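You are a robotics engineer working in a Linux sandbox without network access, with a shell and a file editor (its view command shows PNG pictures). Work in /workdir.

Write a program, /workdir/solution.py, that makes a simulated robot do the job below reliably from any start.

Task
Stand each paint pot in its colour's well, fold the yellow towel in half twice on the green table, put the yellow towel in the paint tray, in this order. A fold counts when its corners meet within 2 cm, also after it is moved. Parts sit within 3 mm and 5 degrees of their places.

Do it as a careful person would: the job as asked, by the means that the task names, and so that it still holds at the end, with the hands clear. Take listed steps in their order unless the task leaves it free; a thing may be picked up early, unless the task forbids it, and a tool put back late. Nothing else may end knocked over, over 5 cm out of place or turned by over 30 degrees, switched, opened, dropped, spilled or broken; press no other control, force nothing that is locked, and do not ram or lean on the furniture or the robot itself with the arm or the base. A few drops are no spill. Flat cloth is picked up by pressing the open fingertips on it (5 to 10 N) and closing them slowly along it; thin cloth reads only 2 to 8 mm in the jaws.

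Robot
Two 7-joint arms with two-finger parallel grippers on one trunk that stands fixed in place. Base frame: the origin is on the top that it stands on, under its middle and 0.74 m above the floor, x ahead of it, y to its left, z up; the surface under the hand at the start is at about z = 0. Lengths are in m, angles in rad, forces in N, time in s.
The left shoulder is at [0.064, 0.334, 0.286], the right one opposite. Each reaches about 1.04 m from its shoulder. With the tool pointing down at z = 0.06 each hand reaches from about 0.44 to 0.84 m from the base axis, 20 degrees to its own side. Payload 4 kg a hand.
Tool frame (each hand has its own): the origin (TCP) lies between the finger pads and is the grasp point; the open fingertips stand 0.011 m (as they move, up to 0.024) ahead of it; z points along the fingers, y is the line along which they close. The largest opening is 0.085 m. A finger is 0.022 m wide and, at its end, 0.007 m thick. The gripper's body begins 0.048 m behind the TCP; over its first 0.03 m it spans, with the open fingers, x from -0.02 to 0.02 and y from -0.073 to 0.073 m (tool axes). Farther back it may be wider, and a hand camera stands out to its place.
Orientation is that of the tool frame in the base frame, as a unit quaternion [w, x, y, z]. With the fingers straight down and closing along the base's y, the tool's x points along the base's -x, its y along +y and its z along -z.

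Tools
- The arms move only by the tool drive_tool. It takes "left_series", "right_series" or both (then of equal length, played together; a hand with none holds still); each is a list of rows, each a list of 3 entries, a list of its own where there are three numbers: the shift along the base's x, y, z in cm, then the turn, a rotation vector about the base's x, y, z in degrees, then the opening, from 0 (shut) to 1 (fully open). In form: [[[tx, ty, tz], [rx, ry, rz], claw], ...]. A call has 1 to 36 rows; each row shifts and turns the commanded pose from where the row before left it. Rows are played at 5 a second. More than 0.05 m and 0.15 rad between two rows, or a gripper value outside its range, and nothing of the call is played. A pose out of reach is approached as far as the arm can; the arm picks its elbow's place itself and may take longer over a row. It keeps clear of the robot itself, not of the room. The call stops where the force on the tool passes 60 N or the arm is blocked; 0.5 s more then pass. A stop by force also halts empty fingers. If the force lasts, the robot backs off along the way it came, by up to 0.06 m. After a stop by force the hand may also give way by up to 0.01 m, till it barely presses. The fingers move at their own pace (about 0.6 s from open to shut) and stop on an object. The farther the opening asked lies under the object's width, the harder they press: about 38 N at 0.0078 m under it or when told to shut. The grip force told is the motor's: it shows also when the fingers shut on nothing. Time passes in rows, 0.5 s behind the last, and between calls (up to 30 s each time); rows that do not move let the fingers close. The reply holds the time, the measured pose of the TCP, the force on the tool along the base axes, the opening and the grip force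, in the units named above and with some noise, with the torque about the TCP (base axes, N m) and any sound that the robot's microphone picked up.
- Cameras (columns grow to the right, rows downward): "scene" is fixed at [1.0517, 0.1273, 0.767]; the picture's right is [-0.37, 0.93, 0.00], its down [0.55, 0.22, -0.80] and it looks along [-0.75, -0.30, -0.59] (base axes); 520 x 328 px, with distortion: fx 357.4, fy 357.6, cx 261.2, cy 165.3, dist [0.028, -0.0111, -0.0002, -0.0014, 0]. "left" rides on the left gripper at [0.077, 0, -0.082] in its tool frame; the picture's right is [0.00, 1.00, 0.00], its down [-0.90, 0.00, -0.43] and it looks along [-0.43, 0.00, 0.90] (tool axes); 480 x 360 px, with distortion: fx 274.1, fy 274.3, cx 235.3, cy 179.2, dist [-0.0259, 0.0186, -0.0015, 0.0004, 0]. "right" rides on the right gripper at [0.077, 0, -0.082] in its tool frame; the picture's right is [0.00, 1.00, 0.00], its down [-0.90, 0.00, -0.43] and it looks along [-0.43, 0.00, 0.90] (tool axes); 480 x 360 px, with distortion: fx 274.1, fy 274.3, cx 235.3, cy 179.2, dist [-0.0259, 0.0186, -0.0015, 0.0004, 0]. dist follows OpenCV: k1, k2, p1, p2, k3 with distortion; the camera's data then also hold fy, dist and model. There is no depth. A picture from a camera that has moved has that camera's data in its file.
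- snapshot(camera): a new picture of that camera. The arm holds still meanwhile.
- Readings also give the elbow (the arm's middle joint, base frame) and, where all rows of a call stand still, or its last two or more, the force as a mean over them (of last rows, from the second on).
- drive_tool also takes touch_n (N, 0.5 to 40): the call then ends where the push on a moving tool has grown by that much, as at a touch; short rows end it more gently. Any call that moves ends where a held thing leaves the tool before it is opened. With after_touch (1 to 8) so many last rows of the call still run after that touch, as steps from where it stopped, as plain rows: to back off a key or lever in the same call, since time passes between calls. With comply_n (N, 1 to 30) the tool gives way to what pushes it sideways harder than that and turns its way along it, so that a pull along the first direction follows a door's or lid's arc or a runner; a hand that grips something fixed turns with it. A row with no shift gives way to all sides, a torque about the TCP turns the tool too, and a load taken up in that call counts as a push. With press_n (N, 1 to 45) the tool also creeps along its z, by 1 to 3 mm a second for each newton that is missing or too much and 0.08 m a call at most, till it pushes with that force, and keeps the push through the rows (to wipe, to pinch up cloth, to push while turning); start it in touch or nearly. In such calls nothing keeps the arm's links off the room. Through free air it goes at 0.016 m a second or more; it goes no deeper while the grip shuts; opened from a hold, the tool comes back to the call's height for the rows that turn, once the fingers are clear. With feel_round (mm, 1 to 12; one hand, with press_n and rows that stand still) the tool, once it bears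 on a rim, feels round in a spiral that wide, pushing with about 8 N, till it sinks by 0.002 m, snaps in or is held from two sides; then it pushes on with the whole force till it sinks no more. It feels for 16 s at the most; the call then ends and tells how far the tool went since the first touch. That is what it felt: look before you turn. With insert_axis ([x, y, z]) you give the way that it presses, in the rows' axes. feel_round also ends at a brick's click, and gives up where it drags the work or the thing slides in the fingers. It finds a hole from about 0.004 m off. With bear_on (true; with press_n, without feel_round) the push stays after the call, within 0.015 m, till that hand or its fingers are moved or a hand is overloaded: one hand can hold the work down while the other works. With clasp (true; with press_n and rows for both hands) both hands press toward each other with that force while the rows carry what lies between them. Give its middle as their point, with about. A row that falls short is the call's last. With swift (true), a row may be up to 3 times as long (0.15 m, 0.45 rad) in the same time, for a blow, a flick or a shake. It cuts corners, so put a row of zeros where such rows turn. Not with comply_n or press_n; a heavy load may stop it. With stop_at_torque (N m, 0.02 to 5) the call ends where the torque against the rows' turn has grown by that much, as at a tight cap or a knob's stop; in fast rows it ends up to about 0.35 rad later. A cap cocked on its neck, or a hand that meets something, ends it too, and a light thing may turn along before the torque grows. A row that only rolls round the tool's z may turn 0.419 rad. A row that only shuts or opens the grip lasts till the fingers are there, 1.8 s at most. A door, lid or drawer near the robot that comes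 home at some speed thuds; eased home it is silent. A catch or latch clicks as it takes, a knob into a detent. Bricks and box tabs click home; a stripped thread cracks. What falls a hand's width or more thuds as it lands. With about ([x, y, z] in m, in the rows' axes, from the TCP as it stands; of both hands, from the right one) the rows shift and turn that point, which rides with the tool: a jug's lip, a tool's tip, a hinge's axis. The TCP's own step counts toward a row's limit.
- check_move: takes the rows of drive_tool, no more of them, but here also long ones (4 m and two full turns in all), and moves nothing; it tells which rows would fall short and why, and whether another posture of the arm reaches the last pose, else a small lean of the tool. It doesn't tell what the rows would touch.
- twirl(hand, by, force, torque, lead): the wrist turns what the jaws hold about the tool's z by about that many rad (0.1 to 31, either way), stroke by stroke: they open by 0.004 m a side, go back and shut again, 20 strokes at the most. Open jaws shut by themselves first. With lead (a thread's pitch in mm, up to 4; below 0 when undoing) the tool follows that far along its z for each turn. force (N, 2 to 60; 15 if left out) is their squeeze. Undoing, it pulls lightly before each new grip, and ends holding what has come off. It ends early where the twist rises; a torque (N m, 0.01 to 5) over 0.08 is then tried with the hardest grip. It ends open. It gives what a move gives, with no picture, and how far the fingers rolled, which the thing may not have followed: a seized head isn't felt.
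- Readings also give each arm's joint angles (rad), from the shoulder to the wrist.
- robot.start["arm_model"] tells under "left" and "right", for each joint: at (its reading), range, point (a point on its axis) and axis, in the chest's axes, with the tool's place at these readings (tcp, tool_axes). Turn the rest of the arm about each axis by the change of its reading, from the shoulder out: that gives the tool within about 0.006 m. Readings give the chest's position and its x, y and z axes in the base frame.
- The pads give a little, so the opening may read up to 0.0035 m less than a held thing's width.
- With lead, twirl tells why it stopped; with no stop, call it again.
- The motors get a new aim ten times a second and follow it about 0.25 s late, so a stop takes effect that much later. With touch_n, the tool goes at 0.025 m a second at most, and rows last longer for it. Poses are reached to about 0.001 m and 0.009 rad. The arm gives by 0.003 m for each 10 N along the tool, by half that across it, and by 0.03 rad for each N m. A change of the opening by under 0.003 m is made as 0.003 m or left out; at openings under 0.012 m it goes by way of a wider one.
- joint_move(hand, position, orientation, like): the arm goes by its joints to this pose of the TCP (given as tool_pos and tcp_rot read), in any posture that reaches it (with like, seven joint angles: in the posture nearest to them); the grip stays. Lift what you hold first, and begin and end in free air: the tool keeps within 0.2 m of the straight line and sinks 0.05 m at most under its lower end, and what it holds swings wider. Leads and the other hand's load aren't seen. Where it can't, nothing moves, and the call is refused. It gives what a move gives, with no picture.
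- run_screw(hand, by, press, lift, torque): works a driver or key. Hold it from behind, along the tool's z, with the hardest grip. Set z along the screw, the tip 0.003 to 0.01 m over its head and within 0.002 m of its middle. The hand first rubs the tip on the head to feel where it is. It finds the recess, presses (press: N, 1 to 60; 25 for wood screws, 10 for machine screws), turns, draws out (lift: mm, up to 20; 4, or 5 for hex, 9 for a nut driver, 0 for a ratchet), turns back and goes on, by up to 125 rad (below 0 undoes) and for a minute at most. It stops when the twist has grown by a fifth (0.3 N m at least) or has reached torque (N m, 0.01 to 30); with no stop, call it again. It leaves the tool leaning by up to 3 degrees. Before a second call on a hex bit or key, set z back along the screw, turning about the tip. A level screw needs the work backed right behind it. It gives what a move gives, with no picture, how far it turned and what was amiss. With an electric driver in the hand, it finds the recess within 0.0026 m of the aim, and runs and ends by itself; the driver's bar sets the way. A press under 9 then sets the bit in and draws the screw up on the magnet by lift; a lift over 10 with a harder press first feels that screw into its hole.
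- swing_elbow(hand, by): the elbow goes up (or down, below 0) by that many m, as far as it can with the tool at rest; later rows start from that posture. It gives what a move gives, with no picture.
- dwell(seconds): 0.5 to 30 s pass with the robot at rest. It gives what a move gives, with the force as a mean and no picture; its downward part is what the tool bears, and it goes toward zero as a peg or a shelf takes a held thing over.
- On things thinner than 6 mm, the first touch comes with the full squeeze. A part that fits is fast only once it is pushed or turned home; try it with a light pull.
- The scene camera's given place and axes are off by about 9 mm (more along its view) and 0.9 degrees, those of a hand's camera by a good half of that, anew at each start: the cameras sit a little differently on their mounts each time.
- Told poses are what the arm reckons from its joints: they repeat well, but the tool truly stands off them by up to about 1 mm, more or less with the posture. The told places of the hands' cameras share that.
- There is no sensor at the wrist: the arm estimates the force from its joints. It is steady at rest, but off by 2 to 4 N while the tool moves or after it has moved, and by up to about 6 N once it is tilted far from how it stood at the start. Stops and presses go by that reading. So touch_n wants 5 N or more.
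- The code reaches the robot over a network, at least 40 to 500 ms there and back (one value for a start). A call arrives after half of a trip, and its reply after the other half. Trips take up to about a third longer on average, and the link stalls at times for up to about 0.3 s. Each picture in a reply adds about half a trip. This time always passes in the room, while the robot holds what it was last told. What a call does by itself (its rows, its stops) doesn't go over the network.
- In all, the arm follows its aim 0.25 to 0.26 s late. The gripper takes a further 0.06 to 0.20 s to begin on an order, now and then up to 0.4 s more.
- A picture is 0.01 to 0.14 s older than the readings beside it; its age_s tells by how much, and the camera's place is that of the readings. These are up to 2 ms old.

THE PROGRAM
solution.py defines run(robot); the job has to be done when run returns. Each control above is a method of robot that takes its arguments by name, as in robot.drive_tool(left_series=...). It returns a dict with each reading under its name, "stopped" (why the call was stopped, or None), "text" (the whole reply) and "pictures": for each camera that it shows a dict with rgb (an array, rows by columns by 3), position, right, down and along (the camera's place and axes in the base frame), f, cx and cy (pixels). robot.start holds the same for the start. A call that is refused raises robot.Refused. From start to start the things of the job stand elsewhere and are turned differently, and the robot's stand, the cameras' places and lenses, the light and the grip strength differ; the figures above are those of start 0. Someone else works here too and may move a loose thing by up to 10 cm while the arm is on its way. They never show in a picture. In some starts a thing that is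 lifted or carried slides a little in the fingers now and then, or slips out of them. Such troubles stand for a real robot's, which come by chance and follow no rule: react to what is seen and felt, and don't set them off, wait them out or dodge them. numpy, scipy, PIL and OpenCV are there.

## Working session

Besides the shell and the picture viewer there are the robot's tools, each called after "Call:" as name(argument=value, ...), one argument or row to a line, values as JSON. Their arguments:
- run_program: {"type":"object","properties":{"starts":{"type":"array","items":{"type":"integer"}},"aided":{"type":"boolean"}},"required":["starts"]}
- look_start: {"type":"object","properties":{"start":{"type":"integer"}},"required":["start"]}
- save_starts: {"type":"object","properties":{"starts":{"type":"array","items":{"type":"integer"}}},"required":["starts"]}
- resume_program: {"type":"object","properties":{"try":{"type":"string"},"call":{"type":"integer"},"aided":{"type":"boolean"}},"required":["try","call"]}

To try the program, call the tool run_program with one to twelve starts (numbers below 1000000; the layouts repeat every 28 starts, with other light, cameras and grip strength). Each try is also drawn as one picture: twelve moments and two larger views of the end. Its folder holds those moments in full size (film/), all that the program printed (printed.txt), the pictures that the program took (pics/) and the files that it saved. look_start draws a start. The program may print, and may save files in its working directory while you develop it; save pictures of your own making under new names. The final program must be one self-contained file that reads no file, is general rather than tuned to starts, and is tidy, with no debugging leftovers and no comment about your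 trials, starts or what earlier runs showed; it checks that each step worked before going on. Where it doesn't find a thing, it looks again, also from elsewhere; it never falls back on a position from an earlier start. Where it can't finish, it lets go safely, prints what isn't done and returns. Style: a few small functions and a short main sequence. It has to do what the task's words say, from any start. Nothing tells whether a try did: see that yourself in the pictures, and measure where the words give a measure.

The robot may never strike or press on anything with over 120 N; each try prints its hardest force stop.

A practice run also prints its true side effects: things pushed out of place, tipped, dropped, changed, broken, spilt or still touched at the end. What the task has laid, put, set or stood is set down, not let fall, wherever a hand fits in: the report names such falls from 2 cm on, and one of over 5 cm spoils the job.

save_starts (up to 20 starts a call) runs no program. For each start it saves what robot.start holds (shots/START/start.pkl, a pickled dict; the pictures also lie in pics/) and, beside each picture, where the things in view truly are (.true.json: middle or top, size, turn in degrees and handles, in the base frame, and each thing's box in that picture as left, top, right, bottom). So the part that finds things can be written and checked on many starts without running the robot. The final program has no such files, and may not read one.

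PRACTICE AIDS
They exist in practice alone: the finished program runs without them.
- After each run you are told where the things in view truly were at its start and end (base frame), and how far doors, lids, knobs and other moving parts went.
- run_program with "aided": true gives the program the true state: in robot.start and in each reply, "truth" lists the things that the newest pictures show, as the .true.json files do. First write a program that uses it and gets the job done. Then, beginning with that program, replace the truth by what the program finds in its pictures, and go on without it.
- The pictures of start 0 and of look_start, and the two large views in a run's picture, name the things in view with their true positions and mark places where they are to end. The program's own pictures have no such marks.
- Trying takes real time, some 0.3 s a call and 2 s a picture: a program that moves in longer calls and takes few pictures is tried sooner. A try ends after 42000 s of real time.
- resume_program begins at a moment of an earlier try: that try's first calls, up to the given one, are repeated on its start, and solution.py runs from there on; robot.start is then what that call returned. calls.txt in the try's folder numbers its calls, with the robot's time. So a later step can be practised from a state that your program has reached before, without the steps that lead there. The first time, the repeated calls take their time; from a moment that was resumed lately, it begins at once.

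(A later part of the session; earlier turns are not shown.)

Call:
run_program(
  starts=[120,123,131,136,118,126,310,318,321,323,326,329],
  aided=true,
)

```text
start 120: the program ran to its end; ended at 678 s after 318 calls; force stops 0; side effects: none; picture: runs/027_start120/film.png
truly, at the start (base frame, m): yellow paint pot middle [0.36, -0.145, 0.024], turned 75.0 degrees; orange paint pot middle [0.361, -0.069, 0.024], turned -74.0 degrees; red paint pot middle [0.278, -0.28, 0.024], turned -17.0 degrees; pink paint pot middle [0.067, -0.169, 0.024], turned 170.0 degrees; purple paint pot middle [0.117, -0.235, 0.024], turned 124.0 degrees; blue paint pot middle [0.427, -0.254, 0.024], turned 131.0 degrees; teal paint pot middle [0.395, 0.039, 0.024], turned 90.0 degrees; green paint pot middle [0.103, -0.003, 0.024], turned -114.0 degrees; black paint pot middle [0.33, 0.014, 0.024], turned -32.0 degrees; yellow towel middle [0.325, 0.135, 0.023], its own corners [[0.292, 0.024, 0.001], [0.373, 0.123, 0.001], [0.312, 0.259, 0.001], [0.202, 0.066, 0.001]], 26% lying open; green table top [0.151, 0.2, 0.0], turned -90.0 degrees; paint tray top [0.286, 0.535, 0.005], turned 90.0 degrees; paint tray middle [0.286, 0.51, 0.013], turned 90.0 degrees
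truly, at the end (base frame, m): yellow paint pot middle [0.434, 0.407, 0.029], turned 134.0 degrees; orange paint pot middle [0.396, 0.407, 0.029], turned -14.0 degrees; red paint pot middle [0.358, 0.408, 0.029], turned 58.0 degrees; pink paint pot middle [0.32, 0.408, 0.029], turned -160.0 degrees; purple paint pot middle [0.282, 0.407, 0.029], turned 109.0 degrees; blue paint pot middle [0.244, 0.407, 0.029], turned -79.0 degrees; teal paint pot middle [0.206, 0.408, 0.029], turned 135.0 degrees; green paint pot middle [0.168, 0.408, 0.029], turned -99.0 degrees; black paint pot middle [0.13, 0.408, 0.029], turned 61.0 degrees; yellow towel middle [0.296, 0.532, 0.009], its own corners [[0.394, 0.596, 0.01], [0.394, 0.592, 0.013], [0.39, 0.594, 0.006], [0.388, 0.597, 0.008]], 26% lying open; green table top [0.151, 0.2, 0.0], turned -90.0 degrees; paint tray top [0.283, 0.534, 0.005], turned 90.0 degrees; folded orange shirt middle [0.279, -0.67, 0.031], turned 91.0 degrees; folded orange shirt middle [0.276, -0.674, 0.01], turned 89.0 degrees; paint tray middle [0.283, 0.509, 0.013], turned 90.0 degrees
t=678 spread 9

start 123: the program ran to its end; ended at 716 s after 318 calls; force stops 1, the hardest at 62 N; side effects: none; picture: runs/027_start123/film.png
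truly, at the start (base frame, m): yellow paint pot middle [0.162, -0.326, 0.024], turned 50.0 degrees; orange paint pot middle [0.275, -0.507, 0.024], turned -3.0 degrees; red paint pot middle [0.126, -0.562, 0.024], turned 138.0 degrees; pink paint pot middle [0.191, -0.589, 0.024], turned -71.0 degrees; purple paint pot middle [0.271, -0.415, 0.024], turned 78.0 degrees; blue paint pot middle [0.323, -0.36, 0.024], turned 87.0 degrees; teal paint pot middle [0.379, -0.373, 0.024], turned -178.0 degrees; green paint pot middle [0.214, -0.483, 0.024], turned -123.0 degrees; black paint pot middle [0.373, -0.557, 0.024], turned 88.0 degrees; yellow towel middle [0.287, -0.172, 0.021], its own corners [[0.248, -0.305, 0.002], [0.349, -0.189, 0.001], [0.295, -0.052, 0.001], [0.143, -0.161, 0.001]], 29% lying open; green table top [0.151, -0.15, 0.0], turned -90.0 degrees; paint tray top [0.286, 0.185, 0.005], turned 90.0 degrees; paint tray middle [0.286, 0.16, 0.013], turned 90.0 degrees
truly, at the end (base frame, m): yellow paint pot middle [0.438, 0.058, 0.029], turned 50.0 degrees; orange paint pot middle [0.4, 0.058, 0.029], turned 42.0 degrees; red paint pot middle [0.362, 0.058, 0.029], turned -147.0 degrees; pink paint pot middle [0.323, 0.059, 0.029], turned -11.0 degrees; purple paint pot middle [0.286, 0.06, 0.029], turned 93.0 degrees; blue paint pot middle [0.248, 0.059, 0.029], turned 87.0 degrees; teal paint pot middle [0.209, 0.059, 0.029], turned -162.0 degrees; green paint pot middle [0.172, 0.059, 0.029], turned 177.0 degrees; black paint pot middle [0.133, 0.059, 0.029], turned 117.0 degrees; yellow towel middle [0.298, 0.178, 0.01], its own corners [[0.392, 0.248, 0.006], [0.392, 0.245, 0.009], [0.381, 0.247, 0.009], [0.375, 0.256, 0.011]], 26% lying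 open; green table top [0.151, -0.15, 0.0], turned -90.0 degrees; paint tray top [0.286, 0.185, 0.005], turned 90.0 degrees
t=715 spread 20

start 131: the program ran to its end; ended at 671 s after 307 calls; force stops 0; side effects: none; picture: runs/027_start131/film.png
truly, at the start (base frame, m): yellow paint pot middle [0.453, -0.144, 0.024], turned -116.0 degrees; orange paint pot middle [0.375, -0.148, 0.024], turned 51.0 degrees; red paint pot middle [0.347, -0.06, 0.024], turned -58.0 degrees; pink paint pot middle [-0.065, -0.101, 0.024], turned -117.0 degrees; purple paint pot middle [0.199, -0.165, 0.024], turned -111.0 degrees; blue paint pot middle [0.209, 0.024, 0.024], turned 144.0 degrees; teal paint pot middle [0.004, -0.113, 0.024], turned -127.0 degrees; green paint pot middle [0.074, 0.061, 0.024], turned -36.0 degrees; black paint pot middle [0.423, -0.028, 0.024], turned 50.0 degrees; yellow towel middle [0.236, 0.218, 0.022], its own corners [[0.21, 0.091, 0.001], [0.293, 0.215, 0.001], [0.219, 0.333, 0.001], [0.148, 0.165, 0.005]], 23% lying open; paint tray top [0.286, 0.535, 0.005], turned 90.0 degrees; paint tray middle [0.286, 0.51, 0.013], turned 90.0 degrees
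truly, at the end (base frame, m): yellow paint pot middle [0.437, 0.409, 0.029], turned -70.0 degrees; orange paint pot middle [0.399, 0.41, 0.029], turned 111.0 degrees; red paint pot middle [0.361, 0.409, 0.029], turned 1.0 degrees; pink paint pot middle [0.322, 0.409, 0.029], turned -87.0 degrees; purple paint pot middle [0.285, 0.409, 0.029], turned -36.0 degrees; blue paint pot middle [0.246, 0.41, 0.029], turned -156.0 degrees; teal paint pot middle [0.208, 0.409, 0.029], turned -98.0 degrees; green paint pot middle [0.17, 0.41, 0.029], turned -51.0 degrees; black paint pot middle [0.132, 0.409, 0.029], turned 49.0 degrees; yellow towel middle [0.298, 0.529, 0.009], its own corners [[0.389, 0.604, 0.01], [0.394, 0.596, 0.015], [0.386, 0.599, 0.006], [0.38, 0.601, 0.008]], 27% lying open; paint tray top [0.285, 0.535, 0.005], turned 90.0 degrees; paint tray middle [0.285, 0.51, 0.013], turned 90.0 degrees
t=671 spread 16

start 136: the program ran to its end; ended at 660 s after 285 calls; force stops 0; side effects: none; picture: runs/027_start136/film.png
truly, at the start (base frame, m): yellow paint pot middle [0.082, -0.035, 0.024], turned -12.0 degrees; orange paint pot middle [0.159, -0.208, 0.024], turned 170.0 degrees; red paint pot middle [0.17, -0.108, 0.024], turned -161.0 degrees; pink paint pot middle [0.107, -0.136, 0.024], turned 37.0 degrees; purple paint pot middle [0.331, -0.345, 0.024], turned -150.0 degrees; blue paint pot middle [0.017, -0.126, 0.024], turned -130.0 degrees; teal paint pot middle [0.35, -0.235, 0.024], turned -105.0 degrees; green paint pot middle [0.141, -0.303, 0.024], turned -115.0 degrees; black paint pot middle [0.254, -0.042, 0.024], turned 83.0 degrees; yellow towel middle [0.215, 0.22, 0.021], its own corners [[0.182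, 0.098, 0.001], [0.265, 0.205, 0.001], [0.209, 0.343, 0.001], [0.174, 0.138, 0.003]], 24% lying open; paint tray top [0.286, 0.535, 0.005], turned 90.0 degrees; paint tray middle [0.286, 0.51, 0.013], turned 90.0 degrees
truly, at the end (base frame, m): yellow paint pot middle [0.437, 0.409, 0.029], turned 31.0 degrees; orange paint pot middle [0.399, 0.409, 0.029], turned -130.0 degrees; red paint pot middle [0.362, 0.409, 0.029], turned -86.0 degrees; pink paint pot middle [0.323, 0.409, 0.029], turned 66.0 degrees; purple paint pot middle [0.285, 0.409, 0.029], turned -46.0 degrees; blue paint pot middle [0.247, 0.41, 0.029], turned -101.0 degrees; teal paint pot middle [0.209, 0.409, 0.029], turned 28.0 degrees; green paint pot middle [0.171, 0.41, 0.029], turned -117.0 degrees; black paint pot middle [0.133, 0.409, 0.029], turned 137.0 degrees; yellow towel middle [0.298, 0.533, 0.009], its own corners [[0.395, 0.598, 0.01], [0.395, 0.604, 0.006], [0.382, 0.606, 0.007], [0.384, 0.602, 0.006]], 27% lying open; green table top [0.151, 0.2, 0.0], turned -90.0 degrees; paint tray top [0.286, 0.535, 0.005], turned 90.0 degrees; folded orange shirt middle [0.279, -0.67, 0.031], turned 91.0 degrees; folded orange shirt middle [0.276, -0.674, 0.01], turned 89.0 degrees; paint tray middle [0.286, 0.51, 0.013], turned 90.0 degrees
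t=660 spread 16

start 118: the program ran to its end; ended at 836 s after 405 calls; force stops 0; side effects: none; picture: runs/027_start118/film.png
truly, at the start (base frame, m): yellow paint pot middle [0.006, -0.095, 0.024], turned 22.0 degrees; orange paint pot middle [0.113, 0.059, 0.024], turned -44.0 degrees; red paint pot middle [0.169, -0.231, 0.024], turned -82.0 degrees; pink paint pot middle [-0.054, -0.223, 0.024], turned 137.0 degrees; purple paint pot middle [0.092, -0.13, 0.024], turned 157.0 degrees; blue paint pot middle [0.293, -0.108, 0.024], turned 161.0 degrees; teal paint pot middle [0.236, -0.163, 0.024], turned -87.0 degrees; green paint pot middle [-0.077, -0.066, 0.024], turned 126.0 degrees; black paint pot middle [0.178, -0.316, 0.024], turned 90.0 degrees; yellow towel middle [0.351, 0.049, 0.022], its own corners [[0.23, 0.019, 0.001], [0.368, 0.0, 0.001], [0.448, 0.126, 0.001], [0.26, 0.1, 0.001]], 24% lying open; green table top [0.248, 0.176, 0.0], turned -135.0 degrees; paint tray top [0.58, 0.318, 0.005], turned 45.0 degrees; paint tray middle [0.563, 0.3, 0.013], turned 45.0 degrees
truly, at the end (base frame, m): yellow paint pot middle [0.6, 0.121, 0.029], turned 67.0 degrees; orange paint pot middle [0.573, 0.148, 0.029], turned -73.0 degrees; red paint pot middle [0.546, 0.175, 0.029], turned -68.0 degrees; pink paint pot middle [0.519, 0.202, 0.029], turned -133.0 degrees; purple paint pot middle [0.492, 0.228, 0.029], turned -160.0 degrees; blue paint pot middle [0.465, 0.255, 0.029], turned 176.0 degrees; teal paint pot middle [0.438, 0.282, 0.029], turned -57.0 degrees; green paint pot middle [0.411, 0.31, 0.029], turned 141.0 degrees; black paint pot middle [0.385, 0.336, 0.029], turned 60.0 degrees; yellow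 towel middle [0.589, 0.31, 0.009], its own corners [[0.695, 0.276, 0.011], [0.706, 0.287, 0.009], [0.702, 0.285, 0.008], [0.703, 0.285, 0.006]], 27% lying open; green table top [0.248, 0.176, 0.0], turned -135.0 degrees; paint tray top [0.581, 0.318, 0.005], turned 45.0 degrees; paint tray middle [0.563, 0.3, 0.013], turned 45.0 degrees
t=836 spread 16

start 126: the program ran to its end; ended at 755 s after 400 calls; force stops 0; side effects: none; picture: runs/027_start126/film.png
truly, at the start (base frame, m): yellow paint pot middle [0.452, -0.594, 0.024], turned 26.0 degrees; orange paint pot middle [0.186, -0.423, 0.024], turned 129.0 degrees; red paint pot middle [0.444, -0.397, 0.024], turned 144.0 degrees; pink paint pot middle [0.119, -0.554, 0.024], turned 94.0 degrees; purple paint pot middle [0.19, -0.734, 0.024], turned -39.0 degrees; blue paint pot middle [0.341, -0.729, 0.024], turned -56.0 degrees; teal paint pot middle [0.242, -0.523, 0.024], turned -67.0 degrees; green paint pot middle [0.187, -0.584, 0.024], turned 85.0 degrees; black paint pot middle [0.455, -0.467, 0.024], turned 151.0 degrees; yellow towel middle [0.306, -0.305, 0.024], its own corners [[0.279, -0.43, 0.001], [0.346, -0.306, 0.001], [0.277, -0.188, 0.001], [0.213, -0.348, 0.001]], 21% lying open; green table top [0.151, -0.2, 0.0], turned -90.0 degrees; paint tray top [0.286, 0.135, 0.005], turned 90.0 degrees; paint tray middle [0.286, 0.11, 0.013], turned 90.0 degrees; folded orange shirt middle [0.279, -1.07, 0.031], turned 91.0 degrees; folded orange shirt middle [0.276, -1.074, 0.01], turned 89.0 degrees
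truly, at the end (base frame, m): yellow paint pot middle [0.439, 0.012, 0.029], turned 57.0 degrees; orange paint pot middle [0.401, 0.011, 0.029], turned -125.0 degrees; red paint pot middle [0.362, 0.012, 0.029], turned 159.0 degrees; pink paint pot middle [0.325, 0.012, 0.029], turned 170.0 degrees; purple paint pot middle [0.286, 0.011, 0.029], turned 36.0 degrees; blue paint pot middle [0.249, 0.012, 0.029], turned 5.0 degrees; teal paint pot middle [0.21, 0.011, 0.029], turned -22.0 degrees; green paint pot middle [0.173, 0.011, 0.029], turned 152.0 degrees; black paint pot middle [0.135, 0.011, 0.029], turned 112.0 degrees; yellow towel middle [0.301, 0.137, 0.011], its own corners [[0.394, 0.205, 0.013], [0.394, 0.199, 0.013], [0.392, 0.203, 0.006], [0.394, 0.207, 0.012]], 27% lying open; green table top [0.151, -0.2, 0.0], turned -90.0 degrees; paint tray top [0.286, 0.137, 0.005], turned 90.0 degrees
t=755 spread 8

start 310: the program ran to its end; ended at 901 s after 460 calls; force stops 0; side effects: none; picture: runs/027_start310/film.png
truly, at the start (base frame, m): yellow paint pot middle [0.399, -0.194, 0.024], turned -98.0 degrees; orange paint pot middle [0.343, -0.354, 0.024], turned -127.0 degrees; red paint pot middle [0.205, 0.042, 0.024], turned 32.0 degrees; pink paint pot middle [0.067, -0.205, 0.024], turned 121.0 degrees; purple paint pot middle [0.273, -0.142, 0.024], turned 60.0 degrees; blue paint pot middle [0.138, 0.034, 0.024], turned -170.0 degrees; teal paint pot middle [0.435, -0.259, 0.024], turned 132.0 degrees; green paint pot middle [0.154, -0.227, 0.024], turned 94.0 degrees; black paint pot middle [0.077, -0.124, 0.024], turned -140.0 degrees; yellow towel middle [0.322, 0.134, 0.021], its own corners [[0.27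, 0.015, 0.001], [0.369, 0.112, 0.001], [0.316, 0.27, 0.001], [0.267, 0.038, 0.001]], 25% lying open; green table top [0.151, 0.2, 0.0], turned -90.0 degrees; paint tray top [0.286, 0.535, 0.005], turned 90.0 degrees; paint tray middle [0.286, 0.51, 0.013], turned 90.0 degrees
truly, at the end (base frame, m): yellow paint pot middle [0.431, 0.4, 0.029], turned -39.0 degrees; orange paint pot middle [0.393, 0.401, 0.029], turned 82.0 degrees; red paint pot middle [0.354, 0.401, 0.029], turned 62.0 degrees; pink paint pot middle [0.316, 0.401, 0.029], turned 105.0 degrees; purple paint pot middle [0.278, 0.401, 0.029], turned 120.0 degrees; blue paint pot middle [0.24, 0.401, 0.029], turned -126.0 degrees; teal paint pot middle [0.203, 0.401, 0.029], turned 73.0 degrees; green paint pot middle [0.164, 0.401, 0.029], turned 110.0 degrees; black paint pot middle [0.126, 0.401, 0.029], turned -110.0 degrees; yellow towel middle [0.282, 0.524, 0.009], its own corners [[0.378, 0.594, 0.011], [0.373, 0.589, 0.012], [0.379, 0.588, 0.006], [0.376, 0.595, 0.009]], 26% lying open; green table top [0.151, 0.2, 0.0], turned -90.0 degrees; paint tray top [0.279, 0.527, 0.005], turned 90.0 degrees; folded orange shirt middle [0.279, -0.67, 0.031], turned 91.0 degrees; folded orange shirt middle [0.276, -0.674, 0.01], turned 89.0 degrees; paint tray middle [0.279, 0.502, 0.013], turned 90.0 degrees
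Not done: the towel; the towel was not found on the table.
t=901 spread 9

start 318: the program ran to its end; ended at 566 s after 278 calls; force stops 0; side effects: none; picture: runs/027_start318/film.png
truly, at the start (base frame, m): yellow paint pot middle [0.242, -0.597, 0.024], turned 34.0 degrees; orange paint pot middle [0.449, -0.527, 0.024], turned -44.0 degrees; red paint pot middle [0.449, -0.462, 0.024], turned 117.0 degrees; pink paint pot middle [0.343, -0.46, 0.024], turned 173.0 degrees; purple paint pot middle [0.181, -0.547, 0.024], turned 69.0 degrees; blue paint pot middle [0.123, -0.653, 0.024], turned -117.0 degrees; teal paint pot middle [0.41, -0.602, 0.024], turned -2.0 degrees; green paint pot middle [0.108, -0.434, 0.024], turned -154.0 degrees; black paint pot middle [0.393, -0.709, 0.024], turned -19.0 degrees; yellow towel middle [0.272, -0.275, 0.023], its own corners [[0.292, -0.394, 0.001], [0.327, -0.255, 0.001], [0.206, -0.165, 0.001], [0.199, -0.353, 0.001]], 26% lying open; green table top [0.151, -0.2, 0.0], turned -90.0 degrees; paint tray top [0.286, 0.135, 0.005], turned 90.0 degrees; paint tray middle [0.286, 0.11, 0.013], turned 90.0 degrees
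truly, at the end (base frame, m): yellow paint pot middle [0.437, 0.008, 0.029], turned 99.0 degrees; orange paint pot middle [0.399, 0.008, 0.029], turned -14.0 degrees; red paint pot middle [0.361, 0.008, 0.029], turned 147.0 degrees; pink paint pot middle [0.322, 0.008, 0.029], turned -157.0 degrees; purple paint pot middle [0.285, 0.008, 0.029], turned 129.0 degrees; blue paint pot middle [0.247, 0.009, 0.029], turned -42.0 degrees; teal paint pot middle [0.209, 0.008, 0.029], turned 43.0 degrees; green paint pot middle [0.17, 0.008, 0.029], turned -80.0 degrees; black paint pot middle [0.133, 0.009, 0.029], turned 27.0 degrees; yellow towel middle [0.293, 0.135, 0.009], its own corners [[0.393, 0.196, 0.012], [0.392, 0.2, 0.008], [0.387, 0.204, 0.007], [0.388, 0.2, 0.006]], 27% lying open; green table top [0.151, -0.2, 0.0], turned -90.0 degrees; paint tray top [0.285, 0.134, 0.005], turned 90.0 degrees
t=566 spread 11

start 321: the program ran to its end; ended at 677 s after 323 calls; force stops 0; side effects: none; picture: runs/027_start321/film.png
truly, at the start (base frame, m): yellow paint pot middle [0.373, -0.308, 0.024], turned 126.0 degrees; orange paint pot middle [0.149, -0.303, 0.024], turned -83.0 degrees; red paint pot middle [0.207, -0.6, 0.024], turned -80.0 degrees; pink paint pot middle [0.361, -0.431, 0.024], turned 70.0 degrees; purple paint pot middle [0.293, -0.627, 0.024], turned 77.0 degrees; blue paint pot middle [0.286, -0.325, 0.024], turned -170.0 degrees; teal paint pot middle [0.444, -0.556, 0.024], turned 140.0 degrees; green paint pot middle [0.172, -0.531, 0.024], turned -155.0 degrees; black paint pot middle [0.0, -0.554, 0.024], turned 89.0 degrees; yellow towel middle [0.207, -0.152, 0.022], its own corners [[0.244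, -0.279, 0.001], [0.255, -0.134, 0.001], [0.157, -0.035, 0.001], [0.093, -0.2, 0.001]], 23% lying open; paint tray top [0.286, 0.185, 0.005], turned 90.0 degrees; paint tray middle [0.286, 0.16, 0.013], turned 90.0 degrees
truly, at the end (base frame, m): yellow paint pot middle [0.438, 0.059, 0.029], turned 125.0 degrees; orange paint pot middle [0.401, 0.059, 0.029], turned -98.0 degrees; red paint pot middle [0.363, 0.059, 0.029], turned -20.0 degrees; pink paint pot middle [0.324, 0.059, 0.029], turned 84.0 degrees; purple paint pot middle [0.286, 0.058, 0.029], turned 121.0 degrees; blue paint pot middle [0.248, 0.059, 0.029], turned -95.0 degrees; teal paint pot middle [0.21, 0.058, 0.029], turned 170.0 degrees; green paint pot middle [0.172, 0.058, 0.029], turned -95.0 degrees; black paint pot middle [0.134, 0.058, 0.029], turned -166.0 degrees; yellow towel middle [0.294, 0.182, 0.009], its own corners [[0.395, 0.244, 0.011], [0.393, 0.249, 0.008], [0.384, 0.255, 0.008], [0.383, 0.25, 0.006]], 27% lying open; green table top [0.151, -0.15, 0.0], turned -90.0 degrees; paint tray top [0.286, 0.185, 0.005], turned 90.0 degrees
t=677 spread 16

start 323: the program ran to its end; ended at 712 s after 285 calls; force stops 0; side effects: none; picture: runs/027_start323/film.png
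truly, at the start (base frame, m): yellow paint pot middle [0.317, -0.434, 0.024], turned 69.0 degrees; orange paint pot middle [0.144, -0.506, 0.024], turned 111.0 degrees; red paint pot middle [0.34, -0.521, 0.024], turned 62.0 degrees; pink paint pot middle [0.033, -0.429, 0.024], turned -97.0 degrees; purple paint pot middle [0.299, -0.651, 0.024], turned 166.0 degrees; blue paint pot middle [0.36, -0.582, 0.024], turned -98.0 degrees; teal paint pot middle [0.072, -0.574, 0.024], turned -1.0 degrees; green paint pot middle [0.194, -0.614, 0.024], turned 19.0 degrees; black paint pot middle [0.112, -0.651, 0.024], turned 96.0 degrees; yellow towel middle [0.251, -0.197, 0.02], its own corners [[0.212, -0.323, 0.001], [0.312, -0.217, 0.001], [0.255, -0.065, 0.001], [0.129, -0.248, 0.001]], 29% lying open; green table top [0.151, -0.2, 0.0], turned -90.0 degrees; paint tray top [0.286, 0.135, 0.005], turned 90.0 degrees; paint tray middle [0.286, 0.11, 0.013], turned 90.0 degrees
truly, at the end (base frame, m): yellow paint pot middle [0.436, 0.009, 0.029], turned 82.0 degrees; orange paint pot middle [0.398, 0.009, 0.029], turned 171.0 degrees; red paint pot middle [0.361, 0.009, 0.029], turned 93.0 degrees; pink paint pot middle [0.322, 0.01, 0.029], turned 8.0 degrees; purple paint pot middle [0.284, 0.009, 0.029], turned -135.0 degrees; blue paint pot middle [0.246, 0.009, 0.029], turned 76.0 degrees; teal paint pot middle [0.209, 0.009, 0.029], turned 90.0 degrees; green paint pot middle [0.171, 0.01, 0.029], turned 80.0 degrees; black paint pot middle [0.132, 0.01, 0.029], turned 171.0 degrees; yellow towel middle [0.294, 0.132, 0.009], its own corners [[0.394, 0.195, 0.012], [0.392, 0.2, 0.008], [0.385, 0.204, 0.008], [0.385, 0.198, 0.006]], 27% lying open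; green table top [0.151, -0.2, 0.0], turned -90.0 degrees; paint tray top [0.285, 0.135, 0.005], turned 90.0 degrees
t=711 spread 13

start 326: the program ran to its end; ended at 1222 s after 393 calls; force stops 0; side effects: none; picture: runs/027_start326/film.png
truly, at the start (base frame, m): yellow paint pot middle [0.463, 0.013, 0.024], turned 107.0 degrees; orange paint pot middle [0.333, -0.206, 0.024], turned -74.0 degrees; red paint pot middle [0.351, -0.323, 0.024], turned -22.0 degrees; pink paint pot middle [0.312, -0.002, 0.024], turned -76.0 degrees; purple paint pot middle [0.415, -0.155, 0.024], turned -97.0 degrees; blue paint pot middle [0.218, -0.249, 0.024], turned -122.0 degrees; teal paint pot middle [0.236, -0.137, 0.024], turned -5.0 degrees; green paint pot middle [0.094, 0.056, 0.024], turned -47.0 degrees; black paint pot middle [0.134, -0.056, 0.024], turned -104.0 degrees; yellow towel middle [0.307, 0.124, 0.023], its own corners [[0.267, 0.007, 0.001], [0.355, 0.106, 0.001], [0.307, 0.251, 0.001], [0.201, 0.105, 0.001]], 25% lying open; green table top [0.151, 0.2, 0.0], turned -90.0 degrees; paint tray top [0.286, 0.535, 0.005], turned 90.0 degrees; paint tray middle [0.286, 0.51, 0.013], turned 90.0 degrees
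truly, at the end (base frame, m): yellow paint pot middle [0.438, 0.407, 0.029], turned 152.0 degrees; orange paint pot middle [0.4, 0.408, 0.029], turned -15.0 degrees; red paint pot middle [0.362, 0.408, 0.029], turned -67.0 degrees; pink paint pot middle [0.323, 0.409, 0.029], turned -13.0 degrees; purple paint pot middle [0.285, 0.408, 0.029], turned -37.0 degrees; blue paint pot middle [0.247, 0.409, 0.029], turned -121.0 degrees; teal paint pot middle [0.209, 0.408, 0.029], turned 91.0 degrees; green paint pot middle [0.171, 0.408, 0.029], turned -47.0 degrees; black paint pot middle [0.161, -0.174, 0.017], turned 45.0 degrees; yellow towel middle [0.308, 0.127, 0.021], its own corners [[0.267, 0.007, 0.001], [0.355, 0.106, 0.001], [0.308, 0.259, 0.001], [0.201, 0.105, 0.001]], 26% lying open; green table top [0.151, 0.2, 0.0], turned -90.0 degrees; paint tray top [0.286, 0.534, 0.005], turned 90.0 degrees; folded orange shirt middle [0.279, -0.67, 0.031], turned 91.0 degrees; folded orange shirt middle [0.276, -0.674, 0.01], turned 89.0 degrees; paint tray middle [0.286, 0.509, 0.013], turned 90.0 degrees
Not done: the pots and the towel; 1 of the pots could not be stood in their wells.

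start 329: the program ran to its end; ended at 752 s after 356 calls; force stops 0; side effects: none; picture: runs/027_start329/film.png
truly, at the start (base frame, m): yellow paint pot middle [0.179, -0.107, 0.024], turned 12.0 degrees; orange paint pot middle [0.443, -0.221, 0.024], turned -159.0 degrees; red paint pot middle [0.462, 0.071, 0.024], turned -84.0 degrees; pink paint pot middle [0.385, -0.013, 0.024], turned -84.0 degrees; purple paint pot middle [0.418, -0.092, 0.024], turned -82.0 degrees; blue paint pot middle [0.379, -0.255, 0.024], turned 47.0 degrees; teal paint pot middle [0.085, -0.171, 0.024], turned -162.0 degrees; green paint pot middle [0.264, -0.148, 0.024], turned 128.0 degrees; black paint pot middle [0.235, 0.009, 0.024], turned -148.0 degrees; yellow towel middle [0.262, 0.204, 0.02], its own corners [[0.226, 0.075, 0.001], [0.319, 0.185, 0.001], [0.283, 0.359, 0.001], [0.171, 0.17, 0.001]], 30% lying open; green table top [0.151, 0.2, 0.0], turned -90.0 degrees; paint tray top [0.286, 0.535, 0.005], turned 90.0 degrees; paint tray middle [0.286, 0.51, 0.013], turned 90.0 degrees
truly, at the end (base frame, m): yellow paint pot middle [0.431, 0.402, 0.029], turned 86.0 degrees; orange paint pot middle [0.393, 0.402, 0.029], turned -100.0 degrees; red paint pot middle [0.356, 0.402, 0.029], turned -54.0 degrees; pink paint pot middle [0.317, 0.403, 0.029], turned -40.0 degrees; purple paint pot middle [0.279, 0.403, 0.029], turned -38.0 degrees; blue paint pot middle [0.241, 0.403, 0.029], turned -164.0 degrees; teal paint pot middle [0.203, 0.404, 0.029], turned -118.0 degrees; green paint pot middle [0.165, 0.404, 0.029], turned 142.0 degrees; black paint pot middle [0.127, 0.405, 0.029], turned -89.0 degrees; yellow towel middle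 [0.29, 0.53, 0.009], its own corners [[0.387, 0.594, 0.01], [0.387, 0.595, 0.008], [0.377, 0.601, 0.007], [0.38, 0.598, 0.006]], 26% lying open; green table top [0.151, 0.2, 0.0], turned -90.0 degrees; paint tray top [0.281, 0.529, 0.005], turned 89.0 degrees; folded orange shirt middle [0.279, -0.67, 0.031], turned 91.0 degrees; paint tray middle [0.281, 0.504, 0.013], turned 89.0 degrees
t=752 spread 13
```

```bash
cd /workdir; for s in 326; do grep 'MOVED\|left the tool\|SEARCH\|INSPECT\|SEATED\|PLAN' runs/027_start$s/log.txt | cut -c1-170 | head -90; done
```

```text
SEARCH black None
PLAN black (np.float64(10.1), 'left', array([  0.136,  -0.06 ,   0.05 , 105.   , -36.   ,   0.   ]), array([  0.139,   0.409,   0.055, 179.94 , -36.   ,   0.   ]), array(
PLAN black (np.float64(10.3), 'left', array([  0.093,  -0.067,   0.05 , 120.   , -36.   ,   0.   ]), array([  0.139,   0.409,   0.055, 179.94 , -36.   ,   0.   ]), array(
SEARCH black [ 0.09  -0.062]
INSPECT black [ 0.09  -0.062] (array([ 0.0426, -0.0706,  0.0272]), array([-0.013 ,  0.0168, -0.9998])) true [ 0.043 -0.071  0.024  0.   ]
PLAN black None
MOVED black False [ 0.043 -0.071  0.024  0.   ] t=145
PLAN black None
MOVED black False [ 0.043 -0.071  0.024  0.   ] t=145
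PLAN green (np.float64(8.7), 'left', array([  0.099,   0.058,   0.05 , 180.   , -36.   ,   0.   ]), array([  0.177,   0.409,   0.055, 179.94 , -36.   ,   0.   ]), array([
SEATED [1] True [1]
MOVED green True [0.171 0.409 0.029 0.   ] t=201
PLAN teal (np.float64(6.8), 'left', array([  0.237,  -0.139,   0.051, 105.   , -24.   ,   0.   ]), array([  0.212,   0.409,   0.056, 179.986, -24.   ,   0.   ]), array([0
[61] t=216.4 r=638 L 22  [0.2646, -0.0917, 0.118] F [0.8, 0.2, 1.3] gap 0.024 q [1.0, 0.9, -0.3, 1.3, 0.2, 1.4, -0.2] stopped in row 4 (left hand): the held thing left th
SEARCH teal [ 0.2646 -0.0915]
INSPECT teal [ 0.2646 -0.0915] (array([ 0.2468, -0.1697,  0.0167]), array([ 0.3509, -0.9364, -0.0089])) true [ 0.248 -0.171  0.017 89.   ]
MOVED teal False [ 0.248 -0.171  0.017 89.   ] t=225
PLAN teal (np.float64(14.5), 'left', array([  0.253,  -0.186,   0.029, 110.541,   5.491,   0.   ]), array([  0.222,  -0.158,   0.029, 225.   ,   6.   ,   0.   ]), array([
[73] t=257.0 r=748 L 18  [0.2493, -0.1821, 0.092] F [1.7, -2.6, 1.1] gap 0.026 q [1.5, 0.8, 0.5, 1.6, -0.4, 0.8, 0.1] stopped in row 5 (left hand): the held thing left th
SEARCH teal [ 0.2497 -0.182 ]
INSPECT teal [ 0.2497 -0.182 ] (array([ 0.2546, -0.1861,  0.0237]), array([-0.0262,  0.0022,  0.9997])) true [ 0.255 -0.186  0.024  0.   ]
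MOVED teal False [ 0.255 -0.186  0.024  0.   ] t=268
PLAN blue (np.float64(5.7), 'left', array([  0.223,  -0.247,   0.051, 180.   , -24.   ,   0.   ]), array([  0.25 ,   0.409,   0.056, 179.986, -24.   ,   0.   ]), array([0
SEATED [3] True [1, 3]
MOVED blue True [0.247 0.409 0.029 0.   ] t=304
PLAN purple (np.float64(3.8), 'left', array([  0.415,  -0.155,   0.052, 120.   , -12.   ,   0.   ]), array([  0.286,   0.409,   0.057, 179.944, -12.   ,   0.   ]), array(
SEATED [4] True [1, 3, 4]
MOVED purple True [0.285 0.409 0.029 0.   ] t=333
PLAN pink (np.float64(2.9), 'left', array([  0.312,  -0.003,   0.052, 120.   , -12.   ,   0.   ]), array([  0.325,   0.409,   0.057, 179.937, -12.   ,   0.   ]), array([0
SEATED [5] True [1, 3, 4, 5]
MOVED pink True [0.323 0.409 0.029 0.   ] t=355
SEARCH red None
PLAN red (np.float64(4.3), 'left', array([  0.351,  -0.322,   0.052, 225.   , -12.   ,   0.   ]), array([  0.363,   0.409,   0.057, 179.954, -12.   ,   0.   ]), array([0.
SEATED [6] True [1, 3, 4, 5, 6]
MOVED red True [0.362 0.408 0.029 0.   ] t=387
PLAN orange (np.float64(1.1), 'left', array([  0.331,  -0.206,   0.052, 120.   ,   0.   ,   0.   ]), array([  0.398,   0.408,   0.057, 179.899,   0.   ,   0.   ]), array(
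SEATED [7] True [1, 3, 4, 5, 6, 7]
MOVED orange True [0.4   0.409 0.029 0.   ] t=413
PLAN yellow (np.float64(1.1), 'left', array([  0.462,   0.014,   0.052, 135.   ,   0.   ,   0.   ]), array([  0.437,   0.408,   0.057, 179.826,   0.   ,   0.   ]), array(
SEATED [8] True [1, 3, 4, 5, 6, 7, 8]
MOVED yellow True [0.438 0.407 0.029 0.   ] t=435
PLAN black None
MOVED black False [ 0.043 -0.071  0.024  0.   ] t=435
PLAN black None
MOVED black False [ 0.043 -0.071  0.024  0.   ] t=435
PLAN teal (np.float64(6.9), 'left', array([  0.255,  -0.19 ,   0.051, 105.   , -24.   ,   0.   ]), array([  0.212,   0.409,   0.056, 179.669, -24.   ,   0.   ]), array([0
SEATED [2] True [1, 2, 3, 4, 5, 6, 7, 8]
MOVED teal True [0.209 0.408 0.029 0.   ] t=489
PLAN black (np.float64(27.8), 'left', array([  0.047,  -0.075,   0.033, 135.   , -37.207,   0.   ]), array([  0.149,  -0.17 ,   0.027, 360.   ,  54.   ,   0.   ]), array(
SEARCH black [ 0.1595 -0.17  ]
INSPECT black [ 0.1595 -0.17  ] (array([ 0.1584, -0.1693,  0.0168]), array([0.9994, 0.0055, 0.0336])) true [ 0.16  -0.17   0.017 89.   ]
MOVED black True [ 0.16  -0.17   0.017 89.   ] t=544
PLAN black (np.float64(13.2), 'left', array([  0.177,  -0.169,   0.029, 180.314,  -4.075,   0.   ]), array([  0.173,  -0.184,   0.029, 135.   ,  -6.   ,   0.   ]), array(
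SEARCH black [ 0.1595 -0.17  ]
INSPECT black [ 0.1595 -0.17  ] (array([ 0.1593, -0.1719,  0.0173]), array([ 0.7085, -0.7057,  0.0108])) true [ 0.161 -0.173  0.017 89.   ]
MOVED black True [ 0.161 -0.173  0.017 89.   ] t=596
PLAN black (np.float64(12.8), 'left', array([  0.173,  -0.185,   0.03 , 135.114,  -5.379,   0.   ]), array([  0.173,  -0.184,   0.029, 135.   ,  -6.   ,   0.   ]), array(
SEARCH black [ 0.1595 -0.17  ]
INSPECT black [ 0.1595 -0.17  ] (array([ 0.1596, -0.1698,  0.0177]), array([ 0.699 , -0.7151,  0.0078])) true [ 0.161 -0.171  0.017 89.   ]
MOVED black True [ 0.161 -0.171  0.017 89.   ] t=644
PLAN black (np.float64(12.8), 'left', array([  0.173,  -0.184,   0.03 , 134.348,  -5.555,   0.   ]), array([  0.173,  -0.184,   0.029, 135.   ,  -6.   ,   0.   ]), array(
SEARCH black [ 0.1595 -0.17  ]
INSPECT black [ 0.1595 -0.17  ] (array([ 0.1604, -0.1693,  0.017 ]), array([ 0.713 , -0.7011,  0.0081])) true [ 0.162 -0.17   0.017 89.   ]
MOVED black True [ 0.162 -0.17   0.017 89.   ] t=694
PLAN black (np.float64(12.8), 'left', array([  0.174,  -0.183,   0.029, 135.479,  -5.537,   0.   ]), array([  0.173,  -0.184,   0.029, 135.   ,  -6.   ,   0.   ]), array(
SEARCH black [ 0.1595 -0.17  ]
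INSPECT black [ 0.1595 -0.17  ] (array([ 0.1579, -0.1728,  0.0169]), array([ 0.7078, -0.7063,  0.0135])) true [ 0.159 -0.174  0.017 89.   ]
MOVED black True [ 0.159 -0.174  0.017 89.   ] t=742
PLAN black (np.float64(12.8), 'left', array([  0.171,  -0.186,   0.029, 135.061,  -5.228,   0.   ]), array([  0.173,  -0.184,   0.029, 135.   ,  -6.   ,   0.   ]), array(
SEARCH black [ 0.1595 -0.17  ]
INSPECT black [ 0.1595 -0.17  ] (array([ 0.1639, -0.1665,  0.0169]), array([ 0.7091, -0.705 ,  0.0136])) true [ 0.165 -0.167  0.017 89.   ]
MOVED black True [ 0.165 -0.167  0.017 89.   ] t=794
PLAN black (np.float64(12.8), 'left', array([  0.177,  -0.18 ,   0.029, 135.169,  -5.219,   0.   ]), array([  0.173,  -0.184,   0.029, 135.   ,  -6.   ,   0.   ]), array(
SEARCH black [ 0.1595 -0.17  ]
INSPECT black [ 0.1595 -0.17  ] (array([ 0.1595, -0.1698,  0.017 ]), array([ 0.7098, -0.7043,  0.0124])) true [ 0.161 -0.171  0.017 89.   ]
MOVED black True [ 0.161 -0.171  0.017 89.   ] t=845
PLAN black (np.float64(12.8), 'left', array([  0.173,  -0.183,   0.029, 135.222,  -5.288,   0.   ]), array([  0.173,  -0.184,   0.029, 135.   ,  -6.   ,   0.   ]), array(
SEARCH black [ 0.1595 -0.17  ]
INSPECT black [ 0.1595 -0.17  ] (array([ 0.1595, -0.1707,  0.0172]), array([ 0.7078, -0.7063,  0.0104])) true [ 0.161 -0.172  0.017 89.   ]
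MOVED black True [ 0.161 -0.172  0.017 89.   ] t=897
PLAN black (np.float64(12.8), 'left', array([  0.173,  -0.184,   0.03 , 135.061,  -5.406,   0.   ]), array([  0.173,  -0.184,   0.029, 135.   ,  -6.   ,   0.   ]), array(
SEARCH black [ 0.1595 -0.17  ]
INSPECT black [ 0.1595 -0.17  ] (array([ 0.1602, -0.1697,  0.0173]), array([ 0.71  , -0.7041,  0.0092])) true [ 0.162 -0.171  0.017 89.   ]
MOVED black True [ 0.162 -0.171  0.017 89.   ] t=949
PLAN black (np.float64(12.8), 'left', array([  0.174,  -0.183,   0.03 , 135.239,  -5.471,   0.   ]), array([  0.173,  -0.184,   0.029, 135.   ,  -6.   ,   0.   ]), array(
SEARCH black [ 0.1595 -0.17  ]
INSPECT black [ 0.1595 -0.17  ] (array([ 0.1608, -0.1702,  0.0174]), array([ 0.696 , -0.7179,  0.0125])) true [ 0.162 -0.171  0.017 89.   ]
MOVED black True [ 0.162 -0.171  0.017 89.   ] t=1000
PLAN black (np.float64(12.8), 'left', array([  0.174,  -0.184,   0.03 , 134.113,  -5.287,   0.   ]), array([  0.173,  -0.184,   0.029, 135.   ,  -6.   ,   0.   ]), array(
SEARCH black [ 0.1595 -0.17  ]
```

```bash
cd /workdir; cat dev/hooks_pots.py; cat dev/devlog.py; cat dev/shots.py; cat dev/lab.py
```

```text
NAMES='black green teal blue purple pink red orange yellow'.split()
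SPY=None
def tpot(k):
    t=SPY.thing(NAMES[k]+' paint pot') if SPY.truth else None
    return None if t is None else np.r_[t['centre'],t['tilt']]
def hook(owner,name,after=None,before=None):
    f=owner[name] if isinstance(owner,dict) else getattr(owner,name)
    def g(*a,**k):
        if before: before(*a,**k)
        r=f(*a,**k)
        if after: after(r,*a,**k)
        return r
    owner.__setitem__(name,g) if isinstance(owner,dict) else setattr(owner,name,g)
def _cal(r,e):
    if not r: return log('CAL failed')
    log('CAL tray',e.tray.place(),'table',e.arms.table.place(),'front',e.tray.local(e.arms.table.world([0.34,0])),'mounts',e.mounts['left'],e.mounts['right'],'\n',e.palette.round(2).tolist())
    pickle.dump(dict(mounts=e.mounts,palette=e.palette,tray=e.tray.place(),table=e.arms.table.place()),open('cal.pkl','wb'))
hook(Eyes,'calibrate',_cal)
hook(Eyes,'confirm',lambda r,e,k,p:log('CONFIRM',NAMES[k],r,e.pots[k].middle,e.pots[k].axis,'true',tpot(k)),lambda e,k,p:None)
hook(Eyes,'inspect',lambda r,e,k,xy:log('INSPECT',NAMES[k],xy,None if r is None else (r.middle,r.axis),'true',tpot(k)))
hook(Eyes,'search',None,lambda e,k,near=None:log('SEARCH',NAMES[k],near))
hook(Eyes,'note_pots',lambda r,e,p:log('NOTED',[(NAMES[k],None if tpot(k) is None else round(1000*distance(tpot(k)[:2],e.pots[k].middle[:2]),1)) for k in r]))
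hook(Eyes,'follow_tray',lambda r,e,p:log('TRAY',r,e.tray.place()))
hook(Eyes,'check_seated',lambda r,e,ks,p:log('SEATED',list(ks),r,sorted(e.seated)))
hook(globals(),'plan_move',lambda r,a,e,k:log('PLAN',NAMES[k],r and (round(r.cost,1),r.hand,r.take.round(3),r.put.round(3),r.target.axis)))
def _held(r,view,held,pose):
    log('HELD',held.middle,held.axis,'->',r.middle-held.middle,r.axis-held.axis); pickle.dump(dict(held=(held.middle,held.axis),pose=pose),open('held%03d.pkl'%SPY.n,'wb'))
hook(globals(),'measure_held',_held)
hook(globals(),'lower_pot',lambda r,a,h,goal,height:log('LOWER',r,goal,a.pose(h)-goal))
hook(globals(),'move_pot',lambda r,a,e,k:log('MOVED',NAMES[k],r,tpot(k),'t=%.0f'%a.reading['clock']))
_fit=fit_pot
def fit_pot(*a,**k):
    r=_fit(*a,**k)
    if len(a)>5: log('  seat score %.2f'%r[0],r[1].middle)
    return r
_fe=fit_edges
def fit_edges(model,guess,spread,reaches):
    r=_fe(model,guess,spread,reaches)
    if len(guess)==15 or (len(guess)==3): log('  edges',len(guess),r[0][:3],'share %.2f'%r[1],r[2])
    return r

# ---------------------------------------------------------------- DEV ONLY
import os, time, pickle, re, traceback
np.set_printoptions(precision=4,suppress=True,linewidth=200)
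_T0=time.time()
try: START=int(re.search(r'start(\d+)',os.getcwd()).group(1))
except Exception: START=-1
def log(*a):
    with open('log.txt','a') as f: print(*a,file=f)
class Spy:
    """logs every call and keeps pictures with the truth"""
    def __init__(s,robot):
        s._r=robot; s.start=robot.start; s.Refused=robot.Refused; s.truth=robot.start.get('truth'); s.n=0; s.last=dict(robot.start); s.tag=''
    def __getattr__(s,name):
        def call(**kw):
            rep=getattr(s._r,name)(**kw); s.n+=1
            if rep.get('truth'): s.truth=rep['truth']
            s.last.update({k:v for k,v in rep.items() if k not in('pictures','truth')})
            if name=='snapshot':
                p=rep['pictures'][kw['camera']]
                pickle.dump(dict(pic={k:v for k,v in p.items() if k!='rgb'},png=cv2.imencode('.png',p['rgb'][:,:,::-1])[1],truth=rep.get('truth'),reading={k:v for k,v in s.last.items() if k not in ('pictures','truth','arm_model')},camera=kw['camera'],tag=s.tag),open('s%03d_%s.pkl'%(s.n,kw['camera']),'wb'))
                log('[%d] snap'%s.n,kw['camera'],s.tag)
            elif name=='drive_tool':
                for h in HANDS:
                    if h+'_series' in kw:
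                        log('[%d] t=%.1f r=%.0f'%(s.n,rep['clock'],time.time()-_T0),h[0].upper(),len(kw[h+'_series']),{k:v for k,v in kw.items() if 'series' not in k} or '',rep[h+'_tool_pos'],'F',rep[h+'_force'],'gap',rep[h+'_finger_gap'],'q',np.round(rep[h+'_joint angles'],1).tolist(),(rep['stopped'] or '')[:110],[str(v)[:120] for k,v in rep.items() if 'reach' in k or 'sound' in k or 'micro' in k] or '')
            return rep
        return call
    def thing(s,name):
        t=[t for t in s.truth if t['name']==name and 'centre' in t]
        return t[0] if t else None
    def show(s,label=''):
        t=s.thing('yellow towel')
        if t is None: log('TOWEL not in view'); return None
        c=np.array(t['own_corners'])
        log('TOWEL',label,c.tolist(),'open',t['lies_open'],'top',t['top_z'],'sides',np.round([np.linalg.norm(c[i]-c[(i+1)%4]) for i in range(4)],3),'diag',np.round([np.linalg.norm(c[0]-c[2]),np.linalg.norm(c[1]-c[3])],3),{k:v for k,v in t.items() if k not in('name','own_corners','lies_open','top_z','box','corners')})
        return c
def true_world(arms,truth):
    tr=[t for t in truth if t['name']=='paint tray' and 'centre' in t][0]
    tray=Rectangle(tr['centre'][:2],tr['yaw']-90,[0.175,0.136])
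    arms.table=Rectangle(tray.world([-0.135,-0.31]),tray.yaw,[0.34,0.59])
    for t in truth:
        if 'pot' in t['name']: arms.things[t['name']]=balls_along(t['centre'][:2]+[0.012],t['centre'][:2]+[0.033],2,0.02)
    return tray
import sys,glob,pickle; sys.path.insert(0,'/workdir/dev')
import numpy as np,cv2
def img(f,size=(480,360)):
    d=pickle.load(open(f,'rb')); im=cv2.imdecode(d['png'],1)
    if d['camera']=='scene' and CROP:
        from viz import proj
        t=[t for t in d['truth'] if t['name']=='yellow towel'][0]; cx,cy=map(int,proj(d['pic'],t['centre'])[0])
        im=cv2.getRectSubPix(im,(200,150),(cx,cy))
    im=cv2.resize(im,size,interpolation=cv2.INTER_CUBIC); cv2.putText(im,f.split('/')[1][4:]+' '+f.split('/')[2][:-4]+' '+d['tag'],(4,14),0,0.5,(0,0,255),1); return im
import os; CROP=not os.environ.get("FULL")
def sheet(files,out,n=3,size=(480,360)):
    ims=[img(f,size) for f in files]
    while len(ims)%n: ims.append(ims[0]*0)
    cv2.imwrite('/workdir/viz/'+out+'.png',np.vstack([np.hstack(ims[i:i+n]) for i in range(0,len(ims),n)]))
if __name__=='__main__':
    fs=[]
    for a in sys.argv[2:]:
        run,st,ns=a.split(':')
        fs+=[glob.glob('runs/%s_start%s/s%03d_*.pkl'%(run,st,int(n)))[0] for n in ns.split(',')]
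    sheet(fs,sys.argv[1])
import sys,glob,pickle,json,re
sys.path.insert(0,'/workdir/dev')
from viz import *
import numpy as np
np.set_printoptions(precision=4,suppress=True,linewidth=200)
def source(*parts):
    g={}
    exec(compile('\n'.join(open('/workdir/dev/'+p).read() for p in parts),'src','exec'),g); return g
def start(n):
    s=pickle.load(open(f'/workdir/shots/{n}/start.pkl','rb'))
    s['truths']={c:json.load(open(f'/workdir/shots/{n}/pics/000_{c}.true.json'))['things'] for c in ('scene','left','right')}
    return s
NAMES='yellow orange red pink purple blue teal green black'.split()
def true_tray(truth):
    t=[t for t in truth if t['name']=='paint tray' and 'centre' in t]
    return None if not t else np.r_[t[0]['centre'][:2],t[0]['yaw']-90]
def true_pots(truth): return {t['name'].split()[0]:t for t in truth if 'paint pot' in t['name']}
```

```bash
cd /workdir; for d in runs/027_start*; do echo $d $(grep -o ' r=[0-9]*' $d/log.txt | tail -1) $(stat -c %y $d/log.txt | cut -c12-19); done; grep -n "black\|TIMEUP" runs/027_start326/log.txt | head -30 | cut -c1-260
```

```text
runs/027_start118 r=4362 05:02:11
runs/027_start120 r=3438 04:46:48
runs/027_start123 r=3619 04:50:21
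runs/027_start126 r=3885 04:54:18
runs/027_start131 r=3321 04:44:50
runs/027_start136 r=2950 04:38:43
runs/027_start310 r=5318 05:18:36
runs/027_start318 r=2694 04:34:27
runs/027_start321 r=2934 04:38:56
runs/027_start323 r=3343 04:45:42
runs/027_start326 r=4260 05:00:58
runs/027_start329 r=4137 04:58:51
44:SEARCH black None
51:NOTED [('black', np.float64(1.8)), ('green', np.float64(1.8)), ('teal', np.float64(1.9)), ('blue', np.float64(1.8)), ('purple', np.float64(2.2)), ('pink', np.float64(1.2)), ('orange', np.float64(1.7))]
52:PLAN black (np.float64(10.1), 'left', array([  0.136,  -0.06 ,   0.05 , 105.   , -36.   ,   0.   ]), array([  0.139,   0.409,   0.055, 179.94 , -36.   ,   0.   ]), array([0., 0., 1.]))
57:NOTED [('black', np.float64(6.3)), ('green', np.float64(1.8))]
58:CONFIRM black True [ 0.09   -0.062   0.0235] [0. 0. 1.] true [ 0.084 -0.064  0.024  0.   ]
59:PLAN black (np.float64(10.3), 'left', array([  0.093,  -0.067,   0.05 , 120.   , -36.   ,   0.   ]), array([  0.139,   0.409,   0.055, 179.94 , -36.   ,   0.   ]), array([0., 0., 1.]))
63:CONFIRM black False [ 0.0921 -0.0646  0.0235] [0. 0. 1.] true [ 0.043 -0.071  0.024  0.   ]
64:SEARCH black [ 0.09  -0.062]
69:INSPECT black [ 0.09  -0.062] (array([ 0.0426, -0.0706,  0.0272]), array([-0.013 ,  0.0168, -0.9998])) true [ 0.043 -0.071  0.024  0.   ]
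70:PLAN black None
71:MOVED black False [ 0.043 -0.071  0.024  0.   ] t=145
72:PLAN black None
73:MOVED black False [ 0.043 -0.071  0.024  0.   ] t=145
287:PLAN black None
288:MOVED black False [ 0.043 -0.071  0.024  0.   ] t=435
289:PLAN black None
290:MOVED black False [ 0.043 -0.071  0.024  0.   ] t=435
316:PLAN black (np.float64(27.8), 'left', array([  0.047,  -0.075,   0.033, 135.   , -37.207,   0.   ]), array([  0.149,  -0.17 ,   0.027, 360.   ,  54.   ,   0.   ]), array([-1.,  0.,  0.]))
330:SEARCH black [ 0.1595 -0.17  ]
335:INSPECT black [ 0.1595 -0.17  ] (array([ 0.1584, -0.1693,  0.0168]), array([0.9994, 0.0055, 0.0336])) true [ 0.16  -0.17   0.017 89.   ]
336:MOVED black True [ 0.16  -0.17   0.017 89.   ] t=544
337:PLAN black (np.float64(13.2), 'left', array([  0.177,  -0.169,   0.029, 180.314,  -4.075,   0.   ]), array([  0.173,  -0.184,   0.029, 135.   ,  -6.   ,   0.   ]), array([ 0.7071, -0.7071,  0.    ]))
351:SEARCH black [ 0.1595 -0.17  ]
356:INSPECT black [ 0.1595 -0.17  ] (array([ 0.1593, -0.1719,  0.0173]), array([ 0.7085, -0.7057,  0.0108])) true [ 0.161 -0.173  0.017 89.   ]
357:MOVED black True [ 0.161 -0.173  0.017 89.   ] t=596
358:PLAN black (np.float64(12.8), 'left', array([  0.173,  -0.185,   0.03 , 135.114,  -5.379,   0.   ]), array([  0.173,  -0.184,   0.029, 135.   ,  -6.   ,   0.   ]), array([ 0.7071, -0.7071,  0.    ]))
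372:SEARCH black [ 0.1595 -0.17  ]
377:INSPECT black [ 0.1595 -0.17  ] (array([ 0.1596, -0.1698,  0.0177]), array([ 0.699 , -0.7151,  0.0078])) true [ 0.161 -0.171  0.017 89.   ]
378:MOVED black True [ 0.161 -0.171  0.017 89.   ] t=644
379:PLAN black (np.float64(12.8), 'left', array([  0.173,  -0.184,   0.03 , 134.348,  -5.555,   0.   ]), array([  0.173,  -0.184,   0.029, 135.   ,  -6.   ,   0.   ]), array([ 0.7071, -0.7071,  0.    ]))
```

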